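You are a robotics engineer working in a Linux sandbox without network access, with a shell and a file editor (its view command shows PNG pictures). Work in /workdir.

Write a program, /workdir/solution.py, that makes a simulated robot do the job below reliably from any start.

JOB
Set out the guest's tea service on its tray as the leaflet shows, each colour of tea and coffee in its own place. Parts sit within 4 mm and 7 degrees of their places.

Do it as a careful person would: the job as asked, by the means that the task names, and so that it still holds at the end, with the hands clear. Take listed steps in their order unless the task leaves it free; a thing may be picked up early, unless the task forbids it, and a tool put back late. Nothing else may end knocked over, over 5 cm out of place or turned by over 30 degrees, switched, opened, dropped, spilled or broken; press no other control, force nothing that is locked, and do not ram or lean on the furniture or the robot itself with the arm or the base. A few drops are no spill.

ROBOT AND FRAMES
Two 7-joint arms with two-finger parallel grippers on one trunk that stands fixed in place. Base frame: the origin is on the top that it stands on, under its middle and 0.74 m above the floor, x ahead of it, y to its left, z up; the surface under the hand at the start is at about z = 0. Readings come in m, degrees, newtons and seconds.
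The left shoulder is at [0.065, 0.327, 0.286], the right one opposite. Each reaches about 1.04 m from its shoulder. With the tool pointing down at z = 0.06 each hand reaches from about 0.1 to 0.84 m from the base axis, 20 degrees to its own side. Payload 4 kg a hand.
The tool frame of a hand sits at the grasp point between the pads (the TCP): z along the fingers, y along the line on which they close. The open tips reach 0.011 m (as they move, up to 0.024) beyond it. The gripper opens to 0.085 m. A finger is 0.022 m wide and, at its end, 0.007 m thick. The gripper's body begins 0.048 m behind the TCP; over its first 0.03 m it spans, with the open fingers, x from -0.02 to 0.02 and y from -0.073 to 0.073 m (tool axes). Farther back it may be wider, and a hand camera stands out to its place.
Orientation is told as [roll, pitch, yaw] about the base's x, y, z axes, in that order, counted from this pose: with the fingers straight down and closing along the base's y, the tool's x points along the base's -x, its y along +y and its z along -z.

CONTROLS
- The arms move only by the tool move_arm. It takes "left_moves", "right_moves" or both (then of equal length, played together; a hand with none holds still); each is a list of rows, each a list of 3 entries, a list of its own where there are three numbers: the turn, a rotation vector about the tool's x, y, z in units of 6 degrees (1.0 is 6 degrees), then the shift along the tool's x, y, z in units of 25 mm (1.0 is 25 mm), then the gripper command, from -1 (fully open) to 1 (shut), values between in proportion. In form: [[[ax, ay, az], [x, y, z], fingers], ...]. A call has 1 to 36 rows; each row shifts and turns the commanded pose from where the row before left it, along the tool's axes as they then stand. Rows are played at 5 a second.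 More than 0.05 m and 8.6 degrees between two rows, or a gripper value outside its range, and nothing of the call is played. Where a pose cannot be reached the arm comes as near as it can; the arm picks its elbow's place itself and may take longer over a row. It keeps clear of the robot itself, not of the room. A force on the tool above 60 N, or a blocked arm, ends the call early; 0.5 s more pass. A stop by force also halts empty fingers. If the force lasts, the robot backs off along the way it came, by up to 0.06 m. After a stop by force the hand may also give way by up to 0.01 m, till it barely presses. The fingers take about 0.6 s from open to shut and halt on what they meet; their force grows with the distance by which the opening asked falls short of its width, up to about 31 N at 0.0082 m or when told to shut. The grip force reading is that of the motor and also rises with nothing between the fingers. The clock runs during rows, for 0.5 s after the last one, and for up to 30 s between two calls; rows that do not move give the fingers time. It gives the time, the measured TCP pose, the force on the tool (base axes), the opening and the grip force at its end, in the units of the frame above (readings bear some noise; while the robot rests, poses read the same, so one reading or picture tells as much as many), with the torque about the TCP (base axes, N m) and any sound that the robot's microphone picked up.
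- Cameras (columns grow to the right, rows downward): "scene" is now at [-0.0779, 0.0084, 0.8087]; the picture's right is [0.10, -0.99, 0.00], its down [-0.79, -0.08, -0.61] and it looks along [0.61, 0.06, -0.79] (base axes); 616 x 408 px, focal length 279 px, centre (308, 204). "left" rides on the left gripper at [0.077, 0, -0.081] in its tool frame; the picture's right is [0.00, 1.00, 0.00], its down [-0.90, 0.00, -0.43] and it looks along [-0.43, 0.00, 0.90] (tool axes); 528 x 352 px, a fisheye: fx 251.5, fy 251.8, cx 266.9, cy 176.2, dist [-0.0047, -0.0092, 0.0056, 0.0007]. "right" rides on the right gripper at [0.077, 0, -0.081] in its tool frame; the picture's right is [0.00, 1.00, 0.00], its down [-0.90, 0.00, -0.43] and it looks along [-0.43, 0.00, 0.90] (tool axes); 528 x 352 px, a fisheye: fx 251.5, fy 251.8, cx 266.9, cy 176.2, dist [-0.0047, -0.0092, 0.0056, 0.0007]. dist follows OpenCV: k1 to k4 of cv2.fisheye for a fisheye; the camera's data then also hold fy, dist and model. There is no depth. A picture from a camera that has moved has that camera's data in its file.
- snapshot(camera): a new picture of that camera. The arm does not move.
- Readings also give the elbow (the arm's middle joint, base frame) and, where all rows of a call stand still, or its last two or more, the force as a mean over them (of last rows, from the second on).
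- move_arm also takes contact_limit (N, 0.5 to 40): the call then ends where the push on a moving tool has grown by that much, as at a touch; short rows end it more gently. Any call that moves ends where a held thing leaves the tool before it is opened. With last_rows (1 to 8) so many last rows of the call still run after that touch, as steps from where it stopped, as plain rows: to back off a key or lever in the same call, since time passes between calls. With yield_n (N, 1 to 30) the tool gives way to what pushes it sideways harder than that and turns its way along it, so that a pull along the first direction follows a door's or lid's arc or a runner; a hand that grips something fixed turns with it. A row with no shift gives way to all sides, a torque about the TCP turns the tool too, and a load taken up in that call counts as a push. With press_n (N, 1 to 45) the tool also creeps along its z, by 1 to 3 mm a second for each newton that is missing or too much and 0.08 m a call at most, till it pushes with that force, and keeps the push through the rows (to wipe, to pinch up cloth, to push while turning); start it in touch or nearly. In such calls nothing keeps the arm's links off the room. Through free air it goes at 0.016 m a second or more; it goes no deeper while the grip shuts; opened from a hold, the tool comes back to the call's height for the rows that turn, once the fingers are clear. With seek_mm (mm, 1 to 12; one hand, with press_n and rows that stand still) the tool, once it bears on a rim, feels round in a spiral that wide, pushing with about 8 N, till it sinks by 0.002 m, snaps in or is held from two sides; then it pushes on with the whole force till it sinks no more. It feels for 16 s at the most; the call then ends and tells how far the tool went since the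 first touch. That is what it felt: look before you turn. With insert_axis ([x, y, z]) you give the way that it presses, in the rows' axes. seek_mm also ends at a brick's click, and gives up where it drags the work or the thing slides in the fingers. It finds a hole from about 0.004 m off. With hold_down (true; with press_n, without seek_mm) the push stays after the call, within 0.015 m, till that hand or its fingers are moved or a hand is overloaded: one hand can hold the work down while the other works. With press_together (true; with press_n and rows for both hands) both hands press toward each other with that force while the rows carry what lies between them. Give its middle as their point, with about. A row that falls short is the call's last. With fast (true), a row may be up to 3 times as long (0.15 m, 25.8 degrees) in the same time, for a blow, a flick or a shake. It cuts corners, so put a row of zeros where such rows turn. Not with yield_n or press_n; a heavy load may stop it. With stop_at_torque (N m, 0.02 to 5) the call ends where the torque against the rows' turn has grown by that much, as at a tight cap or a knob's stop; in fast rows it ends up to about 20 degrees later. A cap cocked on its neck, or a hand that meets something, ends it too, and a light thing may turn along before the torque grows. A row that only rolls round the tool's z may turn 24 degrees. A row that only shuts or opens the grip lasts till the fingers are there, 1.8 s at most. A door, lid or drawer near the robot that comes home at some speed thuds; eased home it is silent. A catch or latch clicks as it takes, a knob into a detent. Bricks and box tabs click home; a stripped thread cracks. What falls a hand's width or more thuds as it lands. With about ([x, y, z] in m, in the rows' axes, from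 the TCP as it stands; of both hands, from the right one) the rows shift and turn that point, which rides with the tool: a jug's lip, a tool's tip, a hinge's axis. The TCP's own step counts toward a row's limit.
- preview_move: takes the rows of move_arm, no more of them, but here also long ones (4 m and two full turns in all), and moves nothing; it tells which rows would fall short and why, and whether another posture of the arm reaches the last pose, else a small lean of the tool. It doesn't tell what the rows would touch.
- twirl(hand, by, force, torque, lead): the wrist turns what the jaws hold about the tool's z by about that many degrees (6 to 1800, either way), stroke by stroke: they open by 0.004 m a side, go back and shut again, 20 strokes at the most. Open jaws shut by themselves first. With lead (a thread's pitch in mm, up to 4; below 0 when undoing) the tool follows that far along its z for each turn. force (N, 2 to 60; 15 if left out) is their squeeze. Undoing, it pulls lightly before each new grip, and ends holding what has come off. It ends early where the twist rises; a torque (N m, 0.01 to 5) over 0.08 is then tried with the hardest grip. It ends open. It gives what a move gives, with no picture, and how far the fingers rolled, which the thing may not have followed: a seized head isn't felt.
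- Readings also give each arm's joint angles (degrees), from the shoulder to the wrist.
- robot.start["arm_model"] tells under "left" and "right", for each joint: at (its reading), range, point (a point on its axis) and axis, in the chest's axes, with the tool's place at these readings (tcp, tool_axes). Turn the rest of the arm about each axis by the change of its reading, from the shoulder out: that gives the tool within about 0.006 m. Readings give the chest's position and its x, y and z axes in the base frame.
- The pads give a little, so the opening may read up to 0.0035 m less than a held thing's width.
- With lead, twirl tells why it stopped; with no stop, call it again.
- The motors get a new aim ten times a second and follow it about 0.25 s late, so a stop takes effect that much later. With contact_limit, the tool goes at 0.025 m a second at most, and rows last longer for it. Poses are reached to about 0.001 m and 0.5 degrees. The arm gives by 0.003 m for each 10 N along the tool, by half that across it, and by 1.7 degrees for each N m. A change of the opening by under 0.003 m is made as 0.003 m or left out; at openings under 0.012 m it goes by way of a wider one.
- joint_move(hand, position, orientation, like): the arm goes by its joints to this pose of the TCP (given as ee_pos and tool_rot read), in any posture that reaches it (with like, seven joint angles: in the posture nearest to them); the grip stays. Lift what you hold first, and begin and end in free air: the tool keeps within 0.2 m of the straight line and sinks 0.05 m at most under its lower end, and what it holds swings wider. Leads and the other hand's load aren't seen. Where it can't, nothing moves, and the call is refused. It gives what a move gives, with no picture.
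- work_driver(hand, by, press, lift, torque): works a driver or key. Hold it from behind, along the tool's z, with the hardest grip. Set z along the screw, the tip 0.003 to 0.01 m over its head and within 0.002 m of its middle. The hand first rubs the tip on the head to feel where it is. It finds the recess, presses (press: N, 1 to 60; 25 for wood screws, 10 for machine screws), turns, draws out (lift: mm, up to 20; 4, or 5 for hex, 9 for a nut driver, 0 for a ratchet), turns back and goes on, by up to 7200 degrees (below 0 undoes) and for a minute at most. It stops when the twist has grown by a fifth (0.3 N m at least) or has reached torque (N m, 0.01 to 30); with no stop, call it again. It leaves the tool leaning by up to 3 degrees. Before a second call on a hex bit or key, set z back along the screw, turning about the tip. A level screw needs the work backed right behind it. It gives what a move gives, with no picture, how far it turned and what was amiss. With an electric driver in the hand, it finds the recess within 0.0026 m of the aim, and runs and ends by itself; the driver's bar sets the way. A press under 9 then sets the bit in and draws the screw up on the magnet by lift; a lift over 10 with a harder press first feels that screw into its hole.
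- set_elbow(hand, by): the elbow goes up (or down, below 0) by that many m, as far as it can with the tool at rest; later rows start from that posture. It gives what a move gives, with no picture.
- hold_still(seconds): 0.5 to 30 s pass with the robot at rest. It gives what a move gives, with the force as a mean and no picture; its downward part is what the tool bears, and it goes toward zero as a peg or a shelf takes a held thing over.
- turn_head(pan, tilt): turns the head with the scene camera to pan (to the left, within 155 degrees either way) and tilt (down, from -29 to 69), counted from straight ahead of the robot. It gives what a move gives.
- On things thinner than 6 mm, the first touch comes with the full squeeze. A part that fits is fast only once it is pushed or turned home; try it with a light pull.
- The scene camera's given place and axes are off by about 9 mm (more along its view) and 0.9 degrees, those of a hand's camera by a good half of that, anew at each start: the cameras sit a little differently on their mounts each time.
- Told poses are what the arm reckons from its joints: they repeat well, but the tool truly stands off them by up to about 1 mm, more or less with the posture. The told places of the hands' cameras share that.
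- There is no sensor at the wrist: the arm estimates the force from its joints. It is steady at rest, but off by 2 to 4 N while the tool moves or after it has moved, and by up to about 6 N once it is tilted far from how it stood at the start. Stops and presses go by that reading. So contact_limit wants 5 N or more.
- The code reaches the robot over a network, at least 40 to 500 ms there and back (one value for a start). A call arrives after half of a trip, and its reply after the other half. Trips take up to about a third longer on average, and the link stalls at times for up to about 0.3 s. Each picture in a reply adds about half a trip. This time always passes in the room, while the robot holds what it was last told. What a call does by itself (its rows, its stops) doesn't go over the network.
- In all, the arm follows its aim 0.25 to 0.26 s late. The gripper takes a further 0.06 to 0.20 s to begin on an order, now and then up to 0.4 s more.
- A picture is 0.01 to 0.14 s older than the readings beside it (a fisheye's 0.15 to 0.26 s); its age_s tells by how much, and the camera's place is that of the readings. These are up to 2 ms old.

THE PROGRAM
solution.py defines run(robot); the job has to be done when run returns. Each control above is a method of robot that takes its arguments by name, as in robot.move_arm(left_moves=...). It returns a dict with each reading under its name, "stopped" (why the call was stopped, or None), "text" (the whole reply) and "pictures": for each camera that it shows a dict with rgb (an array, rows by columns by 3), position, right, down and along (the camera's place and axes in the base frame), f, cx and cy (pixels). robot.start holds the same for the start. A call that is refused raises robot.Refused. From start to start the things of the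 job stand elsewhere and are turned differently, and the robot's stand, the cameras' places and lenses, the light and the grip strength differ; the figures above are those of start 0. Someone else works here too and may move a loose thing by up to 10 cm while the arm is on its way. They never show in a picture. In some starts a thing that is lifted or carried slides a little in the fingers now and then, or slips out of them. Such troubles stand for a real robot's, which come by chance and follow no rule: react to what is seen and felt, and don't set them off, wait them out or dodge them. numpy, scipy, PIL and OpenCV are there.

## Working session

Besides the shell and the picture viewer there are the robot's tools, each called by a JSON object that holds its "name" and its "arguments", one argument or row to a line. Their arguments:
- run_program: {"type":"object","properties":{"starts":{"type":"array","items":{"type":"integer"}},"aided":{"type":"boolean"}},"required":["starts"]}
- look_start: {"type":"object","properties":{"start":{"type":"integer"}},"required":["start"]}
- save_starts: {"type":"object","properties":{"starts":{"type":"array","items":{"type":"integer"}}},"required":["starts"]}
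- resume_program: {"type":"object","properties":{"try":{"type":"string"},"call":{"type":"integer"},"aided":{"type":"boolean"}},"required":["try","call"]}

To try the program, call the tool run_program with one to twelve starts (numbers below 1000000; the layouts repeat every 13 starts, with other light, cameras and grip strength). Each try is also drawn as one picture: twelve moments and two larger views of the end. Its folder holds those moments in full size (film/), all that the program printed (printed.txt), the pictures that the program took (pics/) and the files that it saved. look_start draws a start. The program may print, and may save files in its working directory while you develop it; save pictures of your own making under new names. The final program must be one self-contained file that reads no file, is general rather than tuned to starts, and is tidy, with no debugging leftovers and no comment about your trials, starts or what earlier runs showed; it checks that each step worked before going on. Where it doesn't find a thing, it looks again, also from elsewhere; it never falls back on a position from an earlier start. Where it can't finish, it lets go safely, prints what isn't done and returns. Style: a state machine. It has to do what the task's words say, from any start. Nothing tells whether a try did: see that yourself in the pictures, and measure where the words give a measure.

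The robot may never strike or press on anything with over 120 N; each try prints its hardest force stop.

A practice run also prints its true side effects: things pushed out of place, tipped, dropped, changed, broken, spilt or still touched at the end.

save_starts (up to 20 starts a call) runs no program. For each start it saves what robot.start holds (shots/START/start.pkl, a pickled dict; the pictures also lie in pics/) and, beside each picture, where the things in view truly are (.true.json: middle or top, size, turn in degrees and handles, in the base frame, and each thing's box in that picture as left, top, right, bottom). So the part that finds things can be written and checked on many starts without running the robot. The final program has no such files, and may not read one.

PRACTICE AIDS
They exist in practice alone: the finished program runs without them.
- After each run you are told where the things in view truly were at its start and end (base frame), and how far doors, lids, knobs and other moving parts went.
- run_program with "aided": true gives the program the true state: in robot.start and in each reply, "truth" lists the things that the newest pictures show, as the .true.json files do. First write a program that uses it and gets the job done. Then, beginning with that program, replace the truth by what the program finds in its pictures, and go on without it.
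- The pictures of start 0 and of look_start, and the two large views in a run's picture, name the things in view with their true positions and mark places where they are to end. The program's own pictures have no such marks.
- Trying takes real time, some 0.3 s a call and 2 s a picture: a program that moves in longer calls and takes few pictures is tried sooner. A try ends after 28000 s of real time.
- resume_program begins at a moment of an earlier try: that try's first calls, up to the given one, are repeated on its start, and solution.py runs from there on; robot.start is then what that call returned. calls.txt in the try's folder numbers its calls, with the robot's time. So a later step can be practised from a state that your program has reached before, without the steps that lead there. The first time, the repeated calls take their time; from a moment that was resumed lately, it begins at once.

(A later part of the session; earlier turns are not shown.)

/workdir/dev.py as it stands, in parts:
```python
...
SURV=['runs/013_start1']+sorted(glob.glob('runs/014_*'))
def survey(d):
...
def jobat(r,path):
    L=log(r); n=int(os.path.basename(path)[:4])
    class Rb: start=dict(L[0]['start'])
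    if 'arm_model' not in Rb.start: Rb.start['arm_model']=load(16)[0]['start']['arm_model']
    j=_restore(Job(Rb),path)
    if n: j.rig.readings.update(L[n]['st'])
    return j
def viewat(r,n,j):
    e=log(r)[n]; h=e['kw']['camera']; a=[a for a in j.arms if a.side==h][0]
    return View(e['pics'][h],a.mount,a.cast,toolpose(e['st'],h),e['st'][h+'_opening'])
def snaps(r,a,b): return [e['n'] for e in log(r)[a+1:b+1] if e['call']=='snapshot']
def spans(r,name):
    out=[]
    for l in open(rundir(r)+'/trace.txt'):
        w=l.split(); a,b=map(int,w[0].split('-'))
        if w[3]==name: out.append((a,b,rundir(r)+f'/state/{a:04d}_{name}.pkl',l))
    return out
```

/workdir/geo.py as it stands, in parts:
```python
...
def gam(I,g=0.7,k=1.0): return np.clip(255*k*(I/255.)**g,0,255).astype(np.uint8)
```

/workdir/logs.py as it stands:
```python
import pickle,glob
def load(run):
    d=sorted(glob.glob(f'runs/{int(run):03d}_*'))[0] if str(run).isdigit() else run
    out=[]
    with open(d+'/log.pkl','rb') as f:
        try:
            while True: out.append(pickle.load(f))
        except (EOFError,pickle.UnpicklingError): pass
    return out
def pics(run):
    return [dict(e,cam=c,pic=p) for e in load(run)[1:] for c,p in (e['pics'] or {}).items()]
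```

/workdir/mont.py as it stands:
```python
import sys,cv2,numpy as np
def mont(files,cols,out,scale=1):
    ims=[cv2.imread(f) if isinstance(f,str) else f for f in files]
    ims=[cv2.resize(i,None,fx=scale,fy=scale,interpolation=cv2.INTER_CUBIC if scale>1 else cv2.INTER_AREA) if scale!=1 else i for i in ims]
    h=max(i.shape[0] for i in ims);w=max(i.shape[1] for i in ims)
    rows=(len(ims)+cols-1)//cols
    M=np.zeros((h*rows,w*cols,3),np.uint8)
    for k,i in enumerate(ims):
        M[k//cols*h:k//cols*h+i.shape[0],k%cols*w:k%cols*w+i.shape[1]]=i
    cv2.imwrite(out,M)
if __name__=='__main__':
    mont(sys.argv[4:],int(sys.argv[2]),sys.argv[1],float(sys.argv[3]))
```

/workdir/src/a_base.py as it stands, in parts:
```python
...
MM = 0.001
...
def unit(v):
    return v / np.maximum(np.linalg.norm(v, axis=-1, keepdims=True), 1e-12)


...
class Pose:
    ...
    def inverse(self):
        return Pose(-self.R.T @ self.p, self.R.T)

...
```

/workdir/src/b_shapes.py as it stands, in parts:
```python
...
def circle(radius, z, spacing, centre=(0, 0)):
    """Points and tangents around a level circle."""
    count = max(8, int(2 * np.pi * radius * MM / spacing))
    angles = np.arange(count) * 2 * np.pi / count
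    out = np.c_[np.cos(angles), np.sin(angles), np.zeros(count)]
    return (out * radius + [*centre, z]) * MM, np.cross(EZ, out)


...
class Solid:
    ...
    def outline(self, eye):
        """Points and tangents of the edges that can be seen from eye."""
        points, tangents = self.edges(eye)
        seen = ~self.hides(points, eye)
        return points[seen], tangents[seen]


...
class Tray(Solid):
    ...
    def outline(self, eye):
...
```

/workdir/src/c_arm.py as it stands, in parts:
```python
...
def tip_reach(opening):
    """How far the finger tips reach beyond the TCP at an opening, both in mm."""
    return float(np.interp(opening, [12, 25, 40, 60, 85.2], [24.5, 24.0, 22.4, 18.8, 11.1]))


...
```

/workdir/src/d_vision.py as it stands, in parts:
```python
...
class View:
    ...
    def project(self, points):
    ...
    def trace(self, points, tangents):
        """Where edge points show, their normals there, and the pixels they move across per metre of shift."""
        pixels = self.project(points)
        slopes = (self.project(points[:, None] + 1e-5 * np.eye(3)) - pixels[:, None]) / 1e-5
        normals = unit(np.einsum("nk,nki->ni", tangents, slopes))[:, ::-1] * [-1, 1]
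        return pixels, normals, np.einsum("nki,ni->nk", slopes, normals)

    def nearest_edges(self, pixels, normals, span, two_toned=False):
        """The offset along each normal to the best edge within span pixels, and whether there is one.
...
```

```bash
cd /workdir && cat dev.py devser.py devwrap.py calls.py seats.py t13.py
```

```text
import pickle,sys,glob,os,json,time
exec(''.join(open(f).read() for f in sorted(glob.glob('src/*.py'))))
from logs import pics,load
from mont import mont
from geo import gam,hit
np.set_printoptions(precision=4,suppress=True,linewidth=200)
def toolpose(s,h): return Pose(s[h+'_ee_pos'],Rotation.from_euler('xyz',s[h+'_tool_rot'],degrees=True).as_matrix()@DOWN)
def mk(e,M=None):
    h=e['cam']; s=e['st']; v=View(e['pic'],np.zeros(6) if M is None else M[h],np.zeros(2),toolpose(s,h),s[h+'_opening']); v.tag=e['tag']; v.hand=h; v.n=e['n']; return v
SURV=['runs/013_start1']+sorted(glob.glob('runs/014_*'))
def survey(d):
    "views, tray, truth of a survey run"
    P=[p for p in pics(d) if p['call']=='snapshot']
    T={}
    for e in load(d)[1:]:
        for t in e['st'].get('truth') or []: T[(t['name'],tuple(t['centre']))]=t
    c=d+'/cal.pkl'
    if not os.path.exists(c):
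        t=[t for t in T.values() if t['name']=='tea tray'][0]; M={}; TR={}
        for h in('right','left'):
            V=[mk(p) for p in P if p['cam']==h]; m,f=calibrate(V,level(*t['centre'][:2],0,t['yaw']-90)); M[h]=m; TR[h]=(f.pose.p,f.pose.R)
            print(d,h,round(f.support,2),((f.pose.p[:2]-t['centre'][:2])/MM).round(1),round(f.pose.yaw,2),m/MM)
        pickle.dump((M,TR),open(c,'wb'))
    M,TR=pickle.load(open(c,'rb'))
    V=[mk(p,M) for p in P]; tray=Pose(*TR['left'])
    for h in M:
        c=colour_cast([v for v in V if v.hand==h and v.tag=='cal'],tray)
        for v in V:
            if v.hand==h: v.cast=c
    return V,tray,list(T.values())
def draw(v,items,scale=2,g=.7):
    I=cv2.resize(gam(v.picture['rgb'][:,:,::-1],g),None,fx=scale,fy=scale,interpolation=cv2.INTER_CUBIC)
    for S,P,*name in items:
        p,_=visible_outline(S,P,v)
        for q in (v.project(P(S.middle))[None] if 0 else v.project(p)): cv2.circle(I,tuple(((q+.5)*scale-.5).round().astype(int).tolist()),1,(0,0,255),-1)
        if name and len(p): cv2.putText(I,name[0],tuple((v.project(p).max(0)*scale).astype(int).tolist()),0,.4,(0,0,0))
    return I
def crop(v,S,P,size=200,dots=True):
    p,t=S.outline(P.inverse(v.eye)); px=v.project(P(p)); c=(px.min(0)+px.max(0))/2; h=(px.max(0)-px.min(0)).max()*.75; s=size/2/h
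    im=cv2.warpAffine(gam(v.picture['rgb'][:,:,::-1]),np.array([[s,0,size/2-c[0]*s],[0,s,size/2-c[1]*s]]),(size,size),flags=cv2.INTER_CUBIC)
    if dots:
        for q in (px-c)*s+size/2: cv2.circle(im,tuple(int(round(a)) for a in q),1,(0,0,255),-1)
    return im
exec(open('devser.py').read())
def rundir(r): return sorted(glob.glob(f'runs/{int(r):03d}_*'))[0] if str(r).isdigit() else ('runs/'+r if not r.startswith('runs/') else r)
_LOGS={}
def log(r):
    d=rundir(r)
    if d not in _LOGS: _LOGS[d]=load(d)
    return _LOGS[d]
def states(r,name=''): return [(int(os.path.basename(f)[:4]),os.path.basename(f)[5:-4],f) for f in sorted(glob.glob(rundir(r)+f'/state/*{name}.pkl'))]
def jobat(r,path):
    L=log(r); n=int(os.path.basename(path)[:4])
    class Rb: start=dict(L[0]['start'])
    if 'arm_model' not in Rb.start: Rb.start['arm_model']=load(16)[0]['start']['arm_model']
    j=_restore(Job(Rb),path)
    if n: j.rig.readings.update(L[n]['st'])
    return j
def viewat(r,n,j):
    e=log(r)[n]; h=e['kw']['camera']; a=[a for a in j.arms if a.side==h][0]
    return View(e['pics'][h],a.mount,a.cast,toolpose(e['st'],h),e['st'][h+'_opening'])
def snaps(r,a,b): return [e['n'] for e in log(r)[a+1:b+1] if e['call']=='snapshot']
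def spans(r,name):
    out=[]
    for l in open(rundir(r)+'/trace.txt'):
        w=l.split(); a,b=map(int,w[0].split('-'))
        if w[3]==name: out.append((a,b,rundir(r)+f'/state/{a:04d}_{name}.pkl',l))
    return out

# ---- dev state (de)serialisation
import pickle as _pk, os as _os
_NAMED={id(v):k for k,v in list(globals().items()) if isinstance(v,(Kind,Solid,Hold))}
def _flat(o,memo):
    if id(o) in _NAMED: return ('@name',_NAMED[id(o)])
    if isinstance(o,Place): return ('@place',LEAFLET_STEPS.index(o))
    if isinstance(o,Arm): return ('@arm',o.side)
    if isinstance(o,State): return ('@state',o.name)
    if isinstance(o,(Rig,View,Table)): return None
    if isinstance(o,Counter): return ('@counter',[(_flat(k,memo),v) for k,v in o.items()])
    if isinstance(o,dict): return ('@dict',[(_flat(k,memo),_flat(v,memo)) for k,v in o.items()])
    if isinstance(o,(list,tuple,set)): return ('@'+type(o).__name__,[_flat(x,memo) for x in o])
    if type(o).__name__ in globals() and hasattr(o,'__dict__'):
        if id(o) in memo: return ('@ref',id(o))
        memo[id(o)]=o; return ('@obj',type(o).__name__,id(o),{k:_flat(v,memo) for k,v in o.__dict__.items()})
    return o
def _un(o,memo,arms):
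    if not isinstance(o,tuple): return o
    u=lambda x:_un(x,memo,arms); t=o[0]
    if t=='@name': return globals()[o[1]]
    if t=='@place': return LEAFLET_STEPS[o[1]]
    if t=='@arm': return arms[o[1]]
    if t=='@state': return State[o[1]]
    if t=='@counter': return Counter({u(k):v for k,v in o[1]})
    if t=='@dict': return {u(k):u(v) for k,v in o[1]}
    if t in('@list','@tuple','@set'): return {'@list':list,'@tuple':tuple,'@set':set}[t](u(x) for x in o[1])
    if t=='@ref': return memo[o[1]]
    c=globals()[o[1]]; x=memo[o[2]]=c.__new__(c); x.__dict__.update({k:u(v) for k,v in o[3].items()}); return x
def _save(job,name):
    _os.makedirs('state',exist_ok=True); memo={}
    d=dict(job={k:_flat(v,memo) for k,v in job.__dict__.items()},arms={a.side:(a.mount,a.cast,a.asked,a.aimed.p,a.aimed.R) for a in job.arms},
           table=job.table and {k:_flat(v,memo) for k,v in job.table.__dict__.items() if k!='cells'})
    import gzip
    with gzip.open(f'state/{REC.n:04d}_{name}.pkl','wb',1) as f: _pk.dump(d,f)
def _restore(job,path):
    import gzip
    d=_pk.load(gzip.open(path,'rb')); arms={a.side:a for a in job.arms}; memo={}; rig=job.rig
    for k,v in d['job'].items(): setattr(job,k,_un(v,memo,arms))
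    job.rig=rig
    for s,v in d["arms"].items():
        arms[s].mount,arms[s].cast,arms[s].asked=v[:3]
        if len(v)>3: arms[s].aimed=Pose(*v[3:])
    if d['table']:
        t=job.table=Table.__new__(Table); t.__dict__.update({k:_un(v,memo,arms) for k,v in d['table'].items()})
        t.cells=t.frame(np.array(list(np.ndindex(*t.size,1)))*CELL)
    return job

# ---- dev wrapper
import pickle as _pk, time as _tm, traceback as _tb
class _Rec:
    def __init__(s,r):
        s.r=r; s.start=r.start; s.Refused=r.Refused; s.log=[]; s.st=dict(r.start); s.tag=''; s.n=0; s.f=open('log.pkl','wb')
        _pk.dump(dict(start=r.start),s.f)
    def __getattr__(s,name):
        def f(**kw):
            rep=getattr(s.r,name)(**kw); s.n+=1; s.st.update(rep)
            pics=rep.get('pictures') if name=='snapshot' else None
            _pk.dump(dict(n=s.n,call=name,kw=kw,tag=s.tag,pics=pics,stopped=rep.get('stopped'),text=rep.get('text'),st={k:v for k,v in s.st.items() if k not in('pictures','arm_model','text')}),s.f); s.f.flush()
            return rep
        return f
def _wrap(name):
    f=getattr(Job,name)
    def g(self,*a,**k):
        pl=self.plan; REC.tag=name+(':'+pl.thing.kind.name if pl else ''); n0=REC.n; t0=_tm.process_time()
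        _save(self,name); out='!'
        try:
            r=f(self,*a,**k); out=r.name; return r
        except Trouble as t: out='TROUBLE '+str(t); raise
        finally:
            pl=self.plan; x=''
            if name=='choose' and pl and out=='APPROACH': x=f'{pl.thing.kind.name} {pl.arm.side} cost {pl.cost:.1f} at {pl.thing.middle.round(3)} tilt {pl.thing.pose.tilt:.0f} lean {angle_between((pl.thing.pose@pl.grip).R[:,2],-EZ):.0f},{angle_between((pl.goal@pl.grip).R[:,2],-EZ):.0f} {"" if pl.place else "STAGE"}'
            if name in('survey','search'): x=str([k.name for k in self.missing()])
            with open('trace.txt','a') as o: o.write(f'{n0}-{REC.n} t{REC.st["clock"]:.0f} cpu{_tm.process_time()-t0:.0f} {name} -> {out} {x}\n')
    setattr(Job,name,g)
for _s in State:
    if _s is not State.DONE: _wrap(_s.name.lower())
_run=run
def run(robot):
    global REC
    np.set_printoptions(precision=4,suppress=True,linewidth=200)
    REC=_Rec(robot); t=_tm.time()
    try: _run(REC)
    finally: print('real s',round(_tm.time()-t),'cpu',round(_tm.process_time()),'calls',REC.n,'clock',REC.st['clock'])
import sys,re
from logs import *
L=load(sys.argv[1]); a=int(sys.argv[2]); b=int(sys.argv[3]) if len(sys.argv)>3 else 10**6
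for e in L[1:]:
    if a<=e['n']<=b:
        kw=e['kw']; h=kw.get('hand') or kw.get('camera') or('left' if 'left_moves' in kw else 'right'); s=e['st']
        if e['call']=='snapshot': print(e['n'],'snap',h,e['tag']); continue
        if h=='scene': continue
        extra=[l for l in e['text'].split('\n') if not re.match(r'(clock|left_|right_|chest|head pan|.*joints allow)',l)]
        print(e['n'],e['call'][:5],h[0],len(kw.get(h+'_moves',[])),{k:v for k,v in kw.items() if k not in(h+'_moves','hand','position','orientation','like')} or '',s['clock'],s[h+'_ee_pos'],s[h+'_tool_rot'],'o',s[h+'_opening'],s[h+'_gripper_force'],'F',s[h+'_contact_force'],[round(q) for q in s[h+'_joint angles']] if len(sys.argv)>4 else '',e['stopped'] or '',' '.join(extra)[:300])
from dev import *
r=sys.argv[1]; L=log(r)
for (a,b,f,l) in spans(r,'seat'):
    j=jobat(r,f); h=j.arm.side; pl=j.plan; nom=pl.goal@j.held.inverse; o=''
    for e in L[a+1:b+1]:
        if 'contact_limit' in e['kw'] or 'press_n' in e['kw']:
            P=toolpose(e['st'],h); o+=f" | err {((P.p-j.target.p)/MM).round(1)} rot {np.degrees(turn_of(P.R@j.target.R.T)).round(1)} {(e['stopped'] or '')[:7]}"
    gr=(j.held@pl.grip); 
    print(a,pl.thing.kind.name[:8].ljust(8),j.misses,'o',L[a]['st'][h+'_opening'],L[a]['st'][h+'_gripper_force'],'held',(gr.p/MM).round(1),'aim',((j.target.p-nom.p)[:2]/MM).round(1),o)
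from dev import *
def plate(kind,held,view,dbg=False):
    solid=kind.solid
    pose=align(solid,view.tool@held,[view],(0,1.5,0,0,0,0),(4,2.5,1.5),axes=view.tool.R).pose
    held=view.tool.inverse@pose
    half,near=solid.pieces[0].half,np.sign(held.R[0,0])
    corners=held(np.array([[near,0,0],[near,0,2],[-near,0,2]])*half)
    def shade(points,by):
        px=(view.project(view.tool(points))+[0,by]).astype(np.float32).reshape(-1,points.shape[-3]*3,2)
        return cv2.remap(T,px[...,0],px[...,1],cv2.INTER_LINEAR).reshape(*points.shape[:-1],-1)
    T=view.tones
    shifts=grid(0.005,0.012,0.25*MM)[:,[0,2,1]]
    best=[]
    for swing in np.arange(-20,20.1,.5):
        moved=Pose().turned(EY*np.radians(swing),EZ*.012)
        pts=(moved(corners)+shifts[:,None])[None]
        step=np.linalg.norm(shade(pts,1)-shade(pts,-1),axis=-1)[0]
        s=np.log(step+2).sum(1)-.06*abs(swing)-np.abs(shifts)@[120,0,60]
        best.append((s.max(),moved.shifted(shifts[s.argmax()]),step[s.argmax()]))
    s,m,st=max(best,key=lambda b:b[0])
    return m@held,st
if __name__=='__main__':
  for r in(16,'017_start20','017_start15'):
    L=log(r)
    for (a,b,f,l) in spans(r,'aim') or spans(r,'seat'):
        j=jobat(r,f); k=j.plan.thing.kind
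        if k.fold!=2: continue
        n=snaps(r,a,b)[0]; v=viewat(r,n,j); h,st=plate(k,j.held,v)
        tr=j.tray_near(j.plan.goal.p,[v],j.around(j.plan.goal.p,but=j.plan.thing)+[(k.solid,v.tool@h)])
        e=[e for e in L[n:] if 'contact_limit' in e['kw']][0]; P=toolpose(e['st'],j.arm.side)
        off=(j.plan.place.on(tr.pose)).inverse@P@h
        print(r,k.name[:6],'d',((h.p-j.held.p)/MM).round(1),np.degrees(turn_of(h.R@j.held.R.T))[1].round(1),st.round(0),'| along,across,z',(off.p/MM).round(1),'yaw',round(wrap(off.yaw,180),2),'tray',round(tr.support,2))
```

```bash
cd /workdir && ls runs | tail -20 && python seats.py 017_start20 2>&1 | cut -c1-220 | grep -E "lower|upper|welcome" ; python seats.py 017_start15 | cut -c1-220 | grep -E "lower|upper|welcome"; python t13.py | cut -c1-200
```

```text
010_start0
011_start0
012_start1
012_start10
012_start2
013_start1
014_start13
014_start15
014_start17
014_start18
014_start19
014_start21
014_start22
014_start23
014_start24
014_start25
015_start0
016_start0
017_start15
017_start20
46 lower di 0 o 0.0029 22.2 held [-0.1 -0.   0.7] aim [ 0.8 -0.2]  | err [ 0.2 -0.4 25.9] rot [ 0.   0.2 -0.2] stopped
50 lower di 1 o 0.0029 21.8 held [-0.1 -0.   0.7] aim [ 0.4 -0.3]  | err [ 0.1 -0.6 25.3] rot [ 0.   0.2 -0.1] stopped
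54 lower di 2 o 0.0029 22.2 held [-0.1 -0.   0.7] aim [ 1.9 -0.4]  | err [ 0.  -0.7 25.9] rot [ 0.   0.2 -0.2] stopped
58 lower di 3 o 0.0029 22.6 held [-0.1 -0.   0.7] aim [-0.2 -0.2]  | err [ 0.  -0.3 -0.2] rot [ 0.   0.2 -0.2] stopped
79 upper di 0 o 0.0029 21.6 held [ 0.  -0.   0.2] aim [-0.5 -0.2]  | err [-0.1 -0.4 25.7] rot [-0.   0.2  0.3] stopped
83 upper di 1 o 0.0029 21.6 held [ 0.  -0.   0.2] aim [-0.3 -0.4]  | err [-0.4  0.1 26. ] rot [-0.   0.2  0.3] stopped
87 upper di 2 o 0.0029 22.2 held [ 0.  -0.   0.2] aim [ 0.5 -0.4]  | err [-0.1  0.3 25.9] rot [-0.   0.1  0.3] stopped
91 upper di 3 o 0.0029 21.7 held [ 0.  -0.   0.2] aim [-1.3 -0.5]  | err [-0.3 -0.1 25.6] rot [0.1 0.1 0.3] stopped
95 upper di 4 o 0.0029 22.4 held [ 0.  -0.   0.2] aim [-0.5  0.4]  | err [-0.6  0.1 25.5] rot [-0.   0.2  0.3] stopped
99 upper di 5 o 0.0029 21.9 held [ 0.  -0.   0.2] aim [-0.3 -1.5]  | err [ 0.2  0.2 31.7] rot [-0.   0.2  0.2] stopped
103 upper di 6 o 0.0029 21.9 held [ 0.  -0.   0.2] aim [ 1.7 -0.4]  | err [-0.3  0.2 25.9] rot [-0.   0.1  0.3] stopped
107 upper di 7 o 0.0029 21.9 held [ 0.  -0.   0.2] aim [-2.6 -0.2]  | err [-0.3  0.3 -0.3] rot [-0.   0.1  0.2] stopped
405 welcome  0 o 0.0041 22.8 held [-0.1  0.  -0.1] aim [ 0.6 -0.2]  | err [ 0.4  0.7 18.4] rot [ 0.1 -0.   0. ] stopped
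409 welcome  1 o 0.0041 23.5 held [-0.1  0.  -0.1] aim [ 0.4 -0. ]  | err [ 0.4  0.1 18.3] rot [ 0.1 -0.1  0. ] stopped
413 welcome  2 o 0.0041 23.4 held [-0.1  0.  -0.1] aim [ 1.4 -0.1]  | err [ 0.6  0.8 18.3] rot [ 0.1 -0.   0. ] stopped
417 welcome  3 o 0.0041 23.2 held [-0.1  0.  -0.1] aim [-0.9  0. ]  | err [ 0.3  0.4 -0.6] rot [ 0.1 -0.   0. ] stopped
45 lower di 0 o 0.0028 34.6 held [-0.6 -0.   0.9] aim [0.5 0.3]  | err [-0.3 -0.2  0.1] rot [-0.1  0.1  0.2] stopped
66 upper di 0 o 0.0028 34.1 held [-0.4  0.   0.4] aim [-0.1 -0.2]  | err [ 0.  -0.4 26. ] rot [-0.2 -0.2  0.1] stopped
70 upper di 1 o 0.0028 34.5 held [-0.4  0.   0.4] aim [-0.3 -0.2]  | err [ 0.2  0.8 25.2] rot [-0.1 -0.   0.2] stopped
74 upper di 2 o 0.0028 35.0 held [-0.4  0.   0.4] aim [ 1.  -0.2]  | err [-0.   0.3 26. ] rot [-0.1 -0.   0.2] stopped
78 upper di 3 o 0.0028 34.7 held [-0.4  0.   0.4] aim [-1.2 -0.2]  | err [0.2 0.7 0.1] rot [ 0.  -0.1  0.1] stopped
16 lower  d [-0.5 -0.5 -1.3] -0.0 [30. 25. 59.] | along,across,z [ 0.3 -0.2 26.2] yaw 0.15 tray 0.94
16 upper  d [-0.  -0.5 -0. ] 0.0 [ 28.  13. 105.] | along,across,z [-0.3  0.4  2. ] yaw 0.14 tray 0.86
16 welcom d [-3.9 -0.5 -3.6] -2.5 [19. 36. 83.] | along,across,z [ 4.6 -0.6  2.3] yaw -0.33 tray 0.78
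017_start20 lower  d [-0.   1.1 -1.3] 0.0 [61. 32. 15.] | along,across,z [-0.4 -1.2 27.1] yaw -0.16 tray 0.96
017_start20 lower  d [-0.3  1.1 -0.8] 0.0 [45. 31. 13.] | along,across,z [-0.8 -1.  26. ] yaw -0.06 tray 0.96
017_start20 lower  d [-0.   1.  -1.8] 0.0 [60. 32. 15.] | along,across,z [-0.7 -1.9 27.6] yaw -0.16 tray 0.93
017_start20 lower  d [-9.1  1.3 -7.3] -15.5 [30. 31. 49.] | along,across,z [-9.4 -0.2  7.1] yaw -0.11 tray 0.96
017_start20 upper  d [ 1.   0.9 -1.2] -0.5 [32.  9. 49.] | along,across,z [ 0.7 -1.5 26.9] yaw 0.27 tray 0.87
017_start20 upper  d [ 0.2  1.3 -0.4] -1.0 [26.  9. 49.] | along,across,z [-0.3 -1.4 26.4] yaw 0.25 tray 0.87
017_start20 upper  d [ 0.2  1.1 -0.4] -1.0 [30. 10. 49.] | along,across,z [ 1.  -0.9 26.3] yaw 0.26 tray 0.86
017_start20 upper  d [ 1.   1.3 -1.4] -0.5 [30.  9. 49.] | along,across,z [-0.4 -1.4 27.1] yaw 0.26 tray 0.87
017_start20 upper  d [ 0.2  1.4 -0.7] -0.5 [31. 10. 53.] | along,across,z [-0.5 -0.4 26.2] yaw 0.25 tray 0.87
017_start20 upper  d [ 1.5  1.5 -1.5] -0.0 [29.  9. 50.] | along,across,z [ 1.5 -2.5 33.3] yaw 0.25 tray 0.87
017_start20 upper  d [ 0.7  1.2 -0.9] -0.5 [27.  9. 48.] | along,across,z [ 2.4 -1.1 26.9] yaw 0.26 tray 0.87
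017_start20 upper  d [ 0.5  1.  -0.9] -0.5 [29. 11. 52.] | along,across,z [-1.9 -0.8  0.7] yaw 0.17 tray 0.86
017_start20 welcom d [-0.1  1.4 -1.5] 0.5 [49. 16. 64.] | along,across,z [ 0.7 -1.9 19.9] yaw 0.03 tray 0.74
017_start20 welcom d [-0.1  1.3 -1.3] 0.5 [46. 15. 60.] | along,across,z [ 0.2 -2.  19.6] yaw 0.04 tray 0.75
017_start20 welcom d [ 0.4  1.  -1.8] 0.5 [50. 16. 66.] | along,across,z [ 1.3 -2.7 20.1] yaw 0.03 tray 0.74
017_start20 welcom d [ 0.1  0.8 -1.3] 0.5 [39. 16. 65.] | along,across,z [ 0.6 -0.2  0.7] yaw 0.04 tray 0.77
017_start15 lower  d [ 0.5  0.4 -1.2] -0.0 [42. 27. 27.] | along,across,z [ 0.2 -0.   1.3] yaw 0.21 tray 0.96
017_start15 upper  d [ 3.2 -1.3 10.7] -0.5 [34. 43. 24.] | along,across,z [ 3.4  0.8 15.4] yaw 0.11 tray 0.89
017_start15 upper  d [ 1.4 -1.2 -6. ] -4.0 [42. 37. 33.] | along,across,z [ 1.6  2.  31.2] yaw 0.21 tray 0.89
017_start15 upper  d [ 2.  -1.4 -6.1] -3.5 [39. 34. 33.] | along,across,z [ 2.9  1.6 32.1] yaw 0.2 tray 0.89
017_start15 upper  d [ 0.7 -1.3 -5.5] -4.0 [34. 32. 43.] | along,across,z [-0.   2.1  5.6] yaw 0.11 tray 0.88
```

```bash
cd /workdir && cat > t14.py <<'E'
from dev import *
ims=[]
for r,idx in(('017_start20',(0,4,12)),('017_start15',(0,1,4))):
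    sp=spans(r,'aim'); sp=[s for s in sp if jobat(r,s[2]).plan.thing.kind.fold==2]
    for i in idx:
        a,b,f,l=sp[i]; j=jobat(r,f); n=snaps(r,a,b)[0]; v=viewat(r,n,j); k=j.plan.thing.kind
        I=cv2.resize(gam(v.picture['rgb'][:,:,::-1],.7),None,fx=3,fy=3,interpolation=cv2.INTER_CUBIC)
        p,_=k.solid.outline((v.tool@j.held).inverse(v.eye)); px=v.project((v.tool@j.held)(p))
        for q in px: cv2.circle(I,tuple(((q+.5)*3-.5).round().astype(int).tolist()),1,(0,0,255),-1)
        ims.append(I[150:1056,520:1080])
cv2.imwrite('v/a.png',np.vstack([np.hstack(ims[:3]),np.hstack(ims[3:])]))
E
python t14.py
```

```text
(no output)
```

View /workdir/v/a.png

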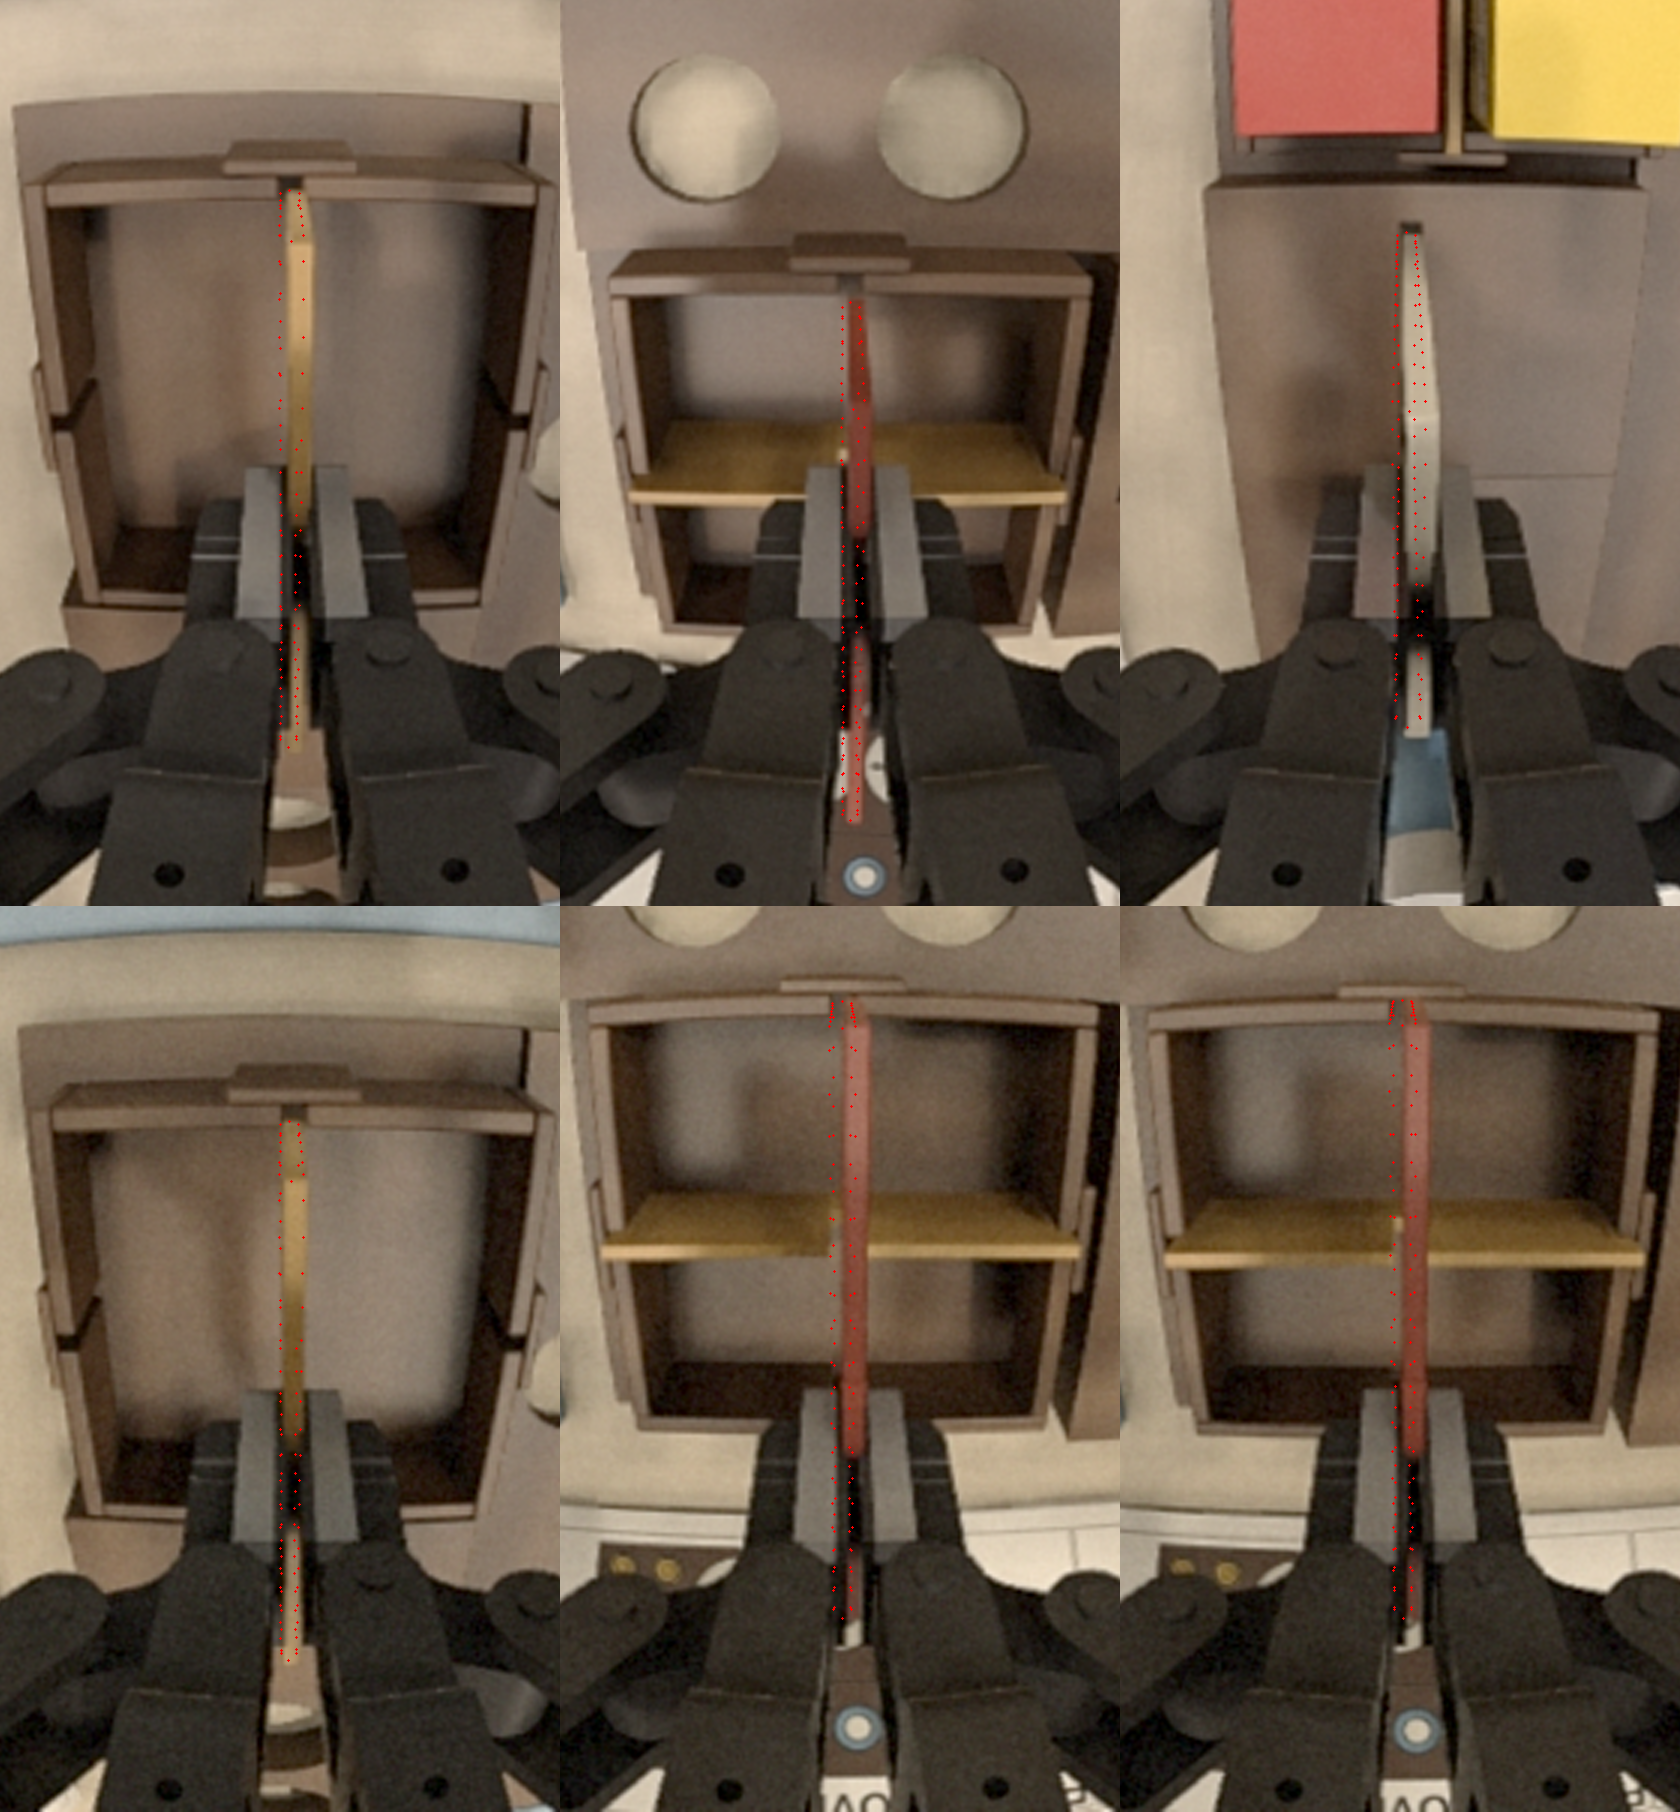

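```bash
cd /workdir && cat > t15.py <<'E'
from dev import *
ims=[]
for d in SURV[1:4]:
    V,tray,T=survey(d)
    for h in('left','right'):
        v=[v for v in V if v.hand==h][1]
        I=cv2.resize(gam(v.picture['rgb'][:,:,::-1],.6),None,fx=5,fy=5,interpolation=cv2.INTER_CUBIC)
        for side in(-1,1):
            half=v.opening/2/MM; tip=tip_reach(v.opening/MM)
            c=v.tool(np.array([[11,side*half,tip],[-11,side*half,tip],[11,side*(half+7),tip],[11,side*half,tip-38],[-11,side*half,tip-38],[11,side*(half+7),tip-38]])*MM)
            for q in v.project(c): cv2.circle(I,tuple(((q+.5)*5-.5).round().astype(int).tolist()),3,(0,0,255),-1)
        ims.append(np.hstack([I[850:1500,500:1000],I[850:1500,1680:2180]]))
cv2.imwrite('v/a.png',np.vstack([np.hstack(ims[i:i+2]) for i in(0,2,4)]))
E
python t15.py
```

```text
(no output)
```

View /workdir/v/a.png

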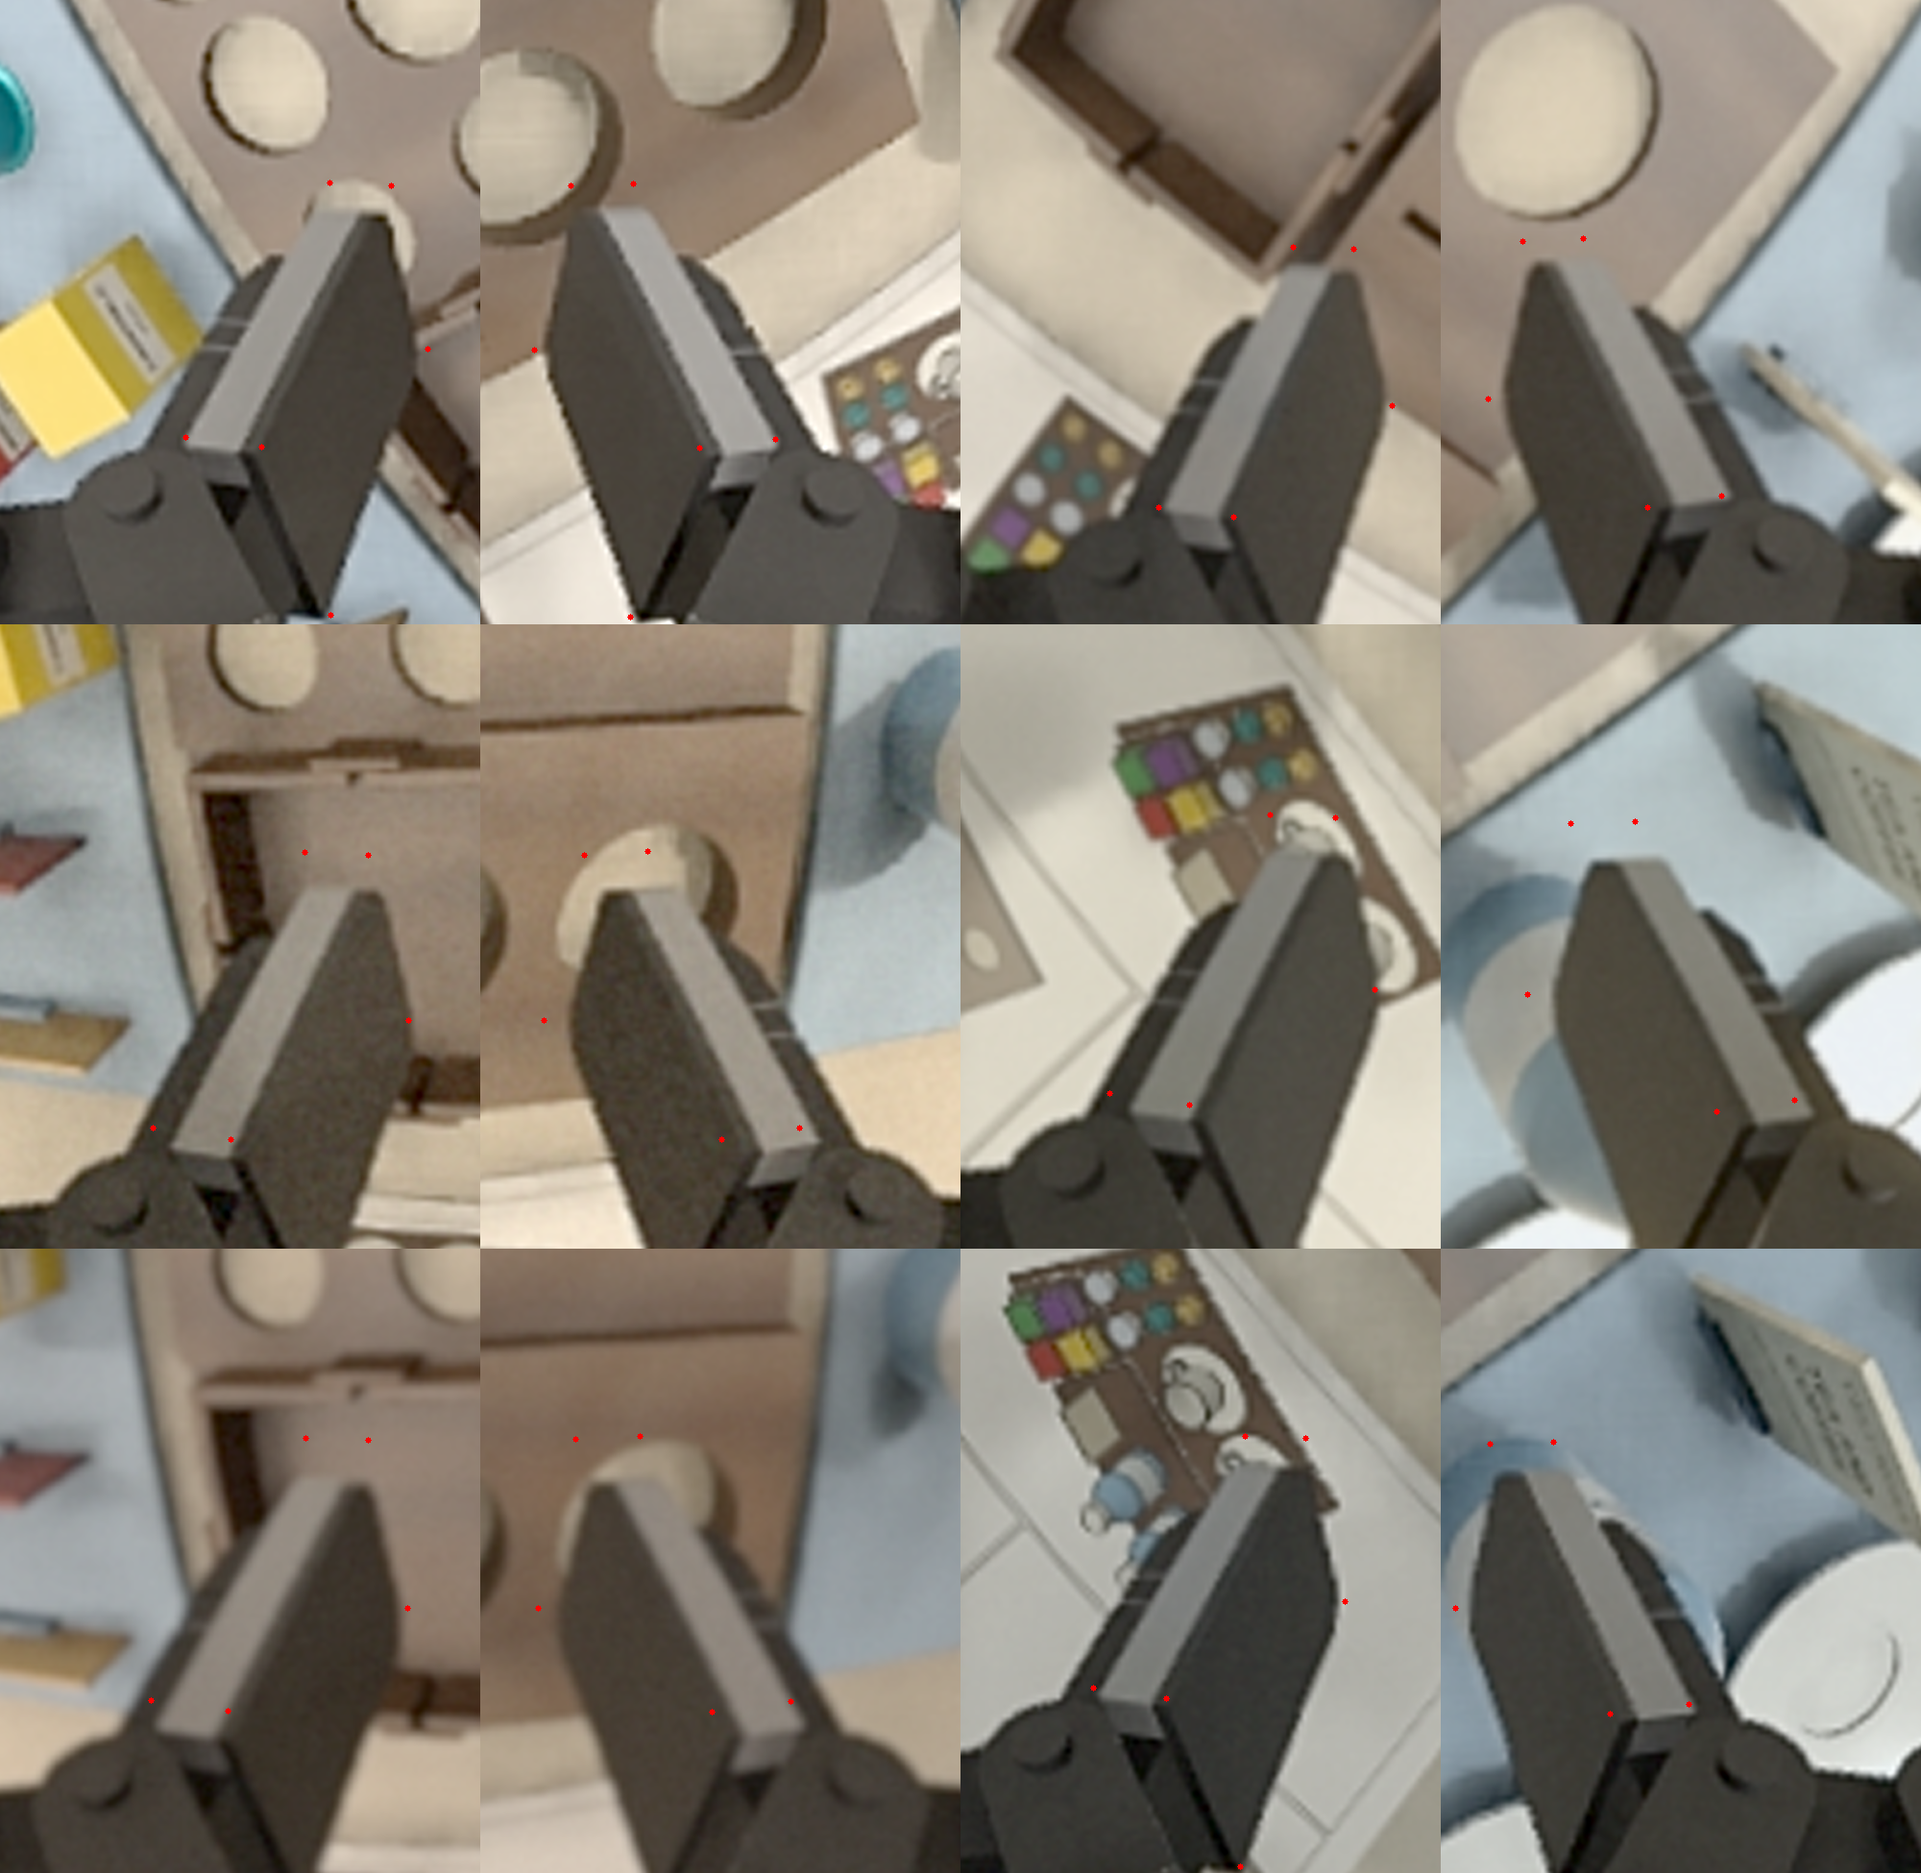

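```bash
cd /workdir && cat > t16.py <<'E'
from dev import *
from scipy.optimize import least_squares
C=[]
for d in SURV:
    V,tray,T=survey(d)
    for h in('left','right'): C.append((d,h,[v for v in V if v.hand==h]))
print([round(c[2][0].opening/MM,1) for c in C])
# corners: tip inner, tip outer, base inner, base outer, far tip, far base, face tip (x,y,z)
K=dict(ti=[7.5,44.3,11],to=[7.5,49.6,11],bi=[11,44.3,-27],bo=[11,49.6,-27],ft=[-7.5,42.6,11],fb=[-11,42.6,-27],nt=[7.5,42.6,11])
def lines(K):
    g=lambda a,b,s:np.array(K[a])+(np.array(K[b])-K[a])*s
    L=[(g('ti','bi',.08),g('ti','bi',.92)),(g('to','bo',.9),g('to','bo',.3)),(g('bi','bo',.25),g('bi','bo',.75)),(g('ft','fb',.05),g('ft','fb',.8)),(g('nt','ft',.1),g('nt','ft',.9))]
    return L
def pts(K,counts=(12,8,3,10,5)):
    P=[];Tn=[];I=[]
    for side in(1,-1):
        for i,((a,b),n) in enumerate(zip(lines(K),counts)):
            m=np.array([1,side,1]); P.append(np.linspace(a,b,n)*m*MM); Tn.append(np.tile(unit(b-a)*m*side,(n,1))); I+= [i]*n
    return np.vstack(P),np.vstack(Tn),np.array(I)
def obs(K,span,sign):
    O=[]
    p,t,I=pts(K)
    for d,h,V in C:
        for v in V[:4]:
            b=v.blocked; v.blocked=np.zeros_like(b)
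            px,n,sl=v.trace(v.tool(p),(t*sign[I][:,None])@v.tool.R.T); o,f=v.nearest_edges(px,n,span,True); v.blocked=b
            O.append((v,px+n*o[:,None],n,f))
    return O
if __name__=='__main__':
    p,t,I=pts(K); v=C[2][2][1]; px,n,_=v.trace(v.tool(p),t@v.tool.R.T)
    for i in range(5): print(i,px[I==i][0].round(),n[I==i][0].round(2),n[I==i][-1].round(2))
E
python t16.py
```

```text
[85.2, 85.2, 85.1, 85.1, 85.1, 85.1, 85.2, 85.2, 85.1, 85.1, 85.2, 85.2, 85.3, 85.3, 85.3, 85.3, 85.3, 85.3, 85.1, 85.1, 85.2, 85.2]
0 [358. 217.] [-0.85  0.53] [0.86 0.5 ]
1 [394. 255.] [ 0.84 -0.54] [-0.83 -0.56]
2 [388. 262.] [0.12 0.99] [-0.13  0.99]
3 [349. 240.] [-0.95  0.31] [0.96 0.29]
4 [353. 217.] [-0.98 -0.21] [ 0.97 -0.23]
```

```bash
cd /workdir && cat > t17.py <<'E'
from t16 import *
sign=np.array([1,1,1,-1,-1])
names=list(K); x0=np.array([K[k][1:] for k in names]).ravel()
def mkK(x): return {k:[K[k][0],*x[2*i:2*i+2]] for i,k in enumerate(names)}
x=x0.copy()
for span in(7,6,5,5):
    O=obs(mkK(x),span,sign)
    def res(x,flat=True):
        p,t,I=pts(mkK(x)); R=[((v.project(v.tool(p))-q)*n).sum(1)*f for v,q,n,f in O]
        return np.r_[np.concatenate(R),(x-x0)*1.0] if flat else np.array(R)
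    x=least_squares(res,x,loss='soft_l1',f_scale=2).x
    print({k:np.round(v,1).tolist() for k,v in mkK(x).items()},np.mean([o[3].mean() for o in O]))
K2=mkK(x); print([(a.round(1).tolist(),b.round(1).tolist()) for a,b in lines(K2)])
p,t,I=pts(K2); R=res(x,False).reshape(22,4,2,-1); I=I[:len(I)//2]
for c,r in zip(C,R): print(c[0][-7:],c[1][0],np.array([[np.median(r[:,s,I==i]) for i in range(5)] for s in(0,1)]).round(1).ravel())
E
python t17.py
```

```text
[85.2, 85.2, 85.1, 85.1, 85.1, 85.1, 85.2, 85.2, 85.1, 85.1, 85.2, 85.2, 85.3, 85.3, 85.3, 85.3, 85.3, 85.3, 85.1, 85.1, 85.2, 85.2]
{'ti': [7.5, 46.4, 9.9], 'to': [7.5, 51.8, 10.2], 'bi': [11.0, 44.1, -28.5], 'bo': [11.0, 49.3, -28.3], 'ft': [-7.5, 41.6, 7.1], 'fb': [-11.0, 42.2, -26.0], 'nt': [7.5, 43.9, 11.9]} 0.9502567394094993
{'ti': [7.5, 46.3, 9.6], 'to': [7.5, 51.9, 9.9], 'bi': [11.0, 43.9, -28.7], 'bo': [11.0, 49.1, -28.2], 'ft': [-7.5, 41.2, 6.2], 'fb': [-11.0, 42.4, -25.2], 'nt': [7.5, 44.0, 12.1]} 0.9589216944801028
{'ti': [7.5, 46.3, 9.6], 'to': [7.5, 51.9, 9.9], 'bi': [11.0, 44.0, -28.7], 'bo': [11.0, 49.1, -28.2], 'ft': [-7.5, 41.2, 6.0], 'fb': [-11.0, 42.5, -24.7], 'nt': [7.5, 44.1, 12.2]} 0.9613286264441592
{'ti': [7.5, 46.3, 9.6], 'to': [7.5, 51.9, 9.9], 'bi': [11.0, 44.0, -28.7], 'bo': [11.0, 49.1, -28.2], 'ft': [-7.5, 41.2, 5.9], 'fb': [-11.0, 42.5, -24.4], 'nt': [7.5, 44.1, 12.4]} 0.9614890885750964
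[([7.8, 46.1, 6.5], [10.7, 44.1, -25.7]), ([10.6, 49.4, -24.4], [8.6, 51.0, -1.6]), ([11.0, 45.2, -28.6], [11.0, 47.8, -28.3]), ([-7.7, 41.2, 4.4], [-10.3, 42.2, -18.3]), ([6.0, 43.8, 11.8], [-6.0, 41.5, 6.6])]Traceback (most recent call last):
  File "/workdir/t17.py", line 14, in <module>
    p,t,I=pts(K2); R=res(x,False).reshape(22,4,2,-1); I=I[:len(I)//2]
                     ~~~~~~~~~~~~~~~~~~~~^^^^^^^^^^^
ValueError: cannot reshape array of size 6232 into shape (22,4,2,newaxis)
```

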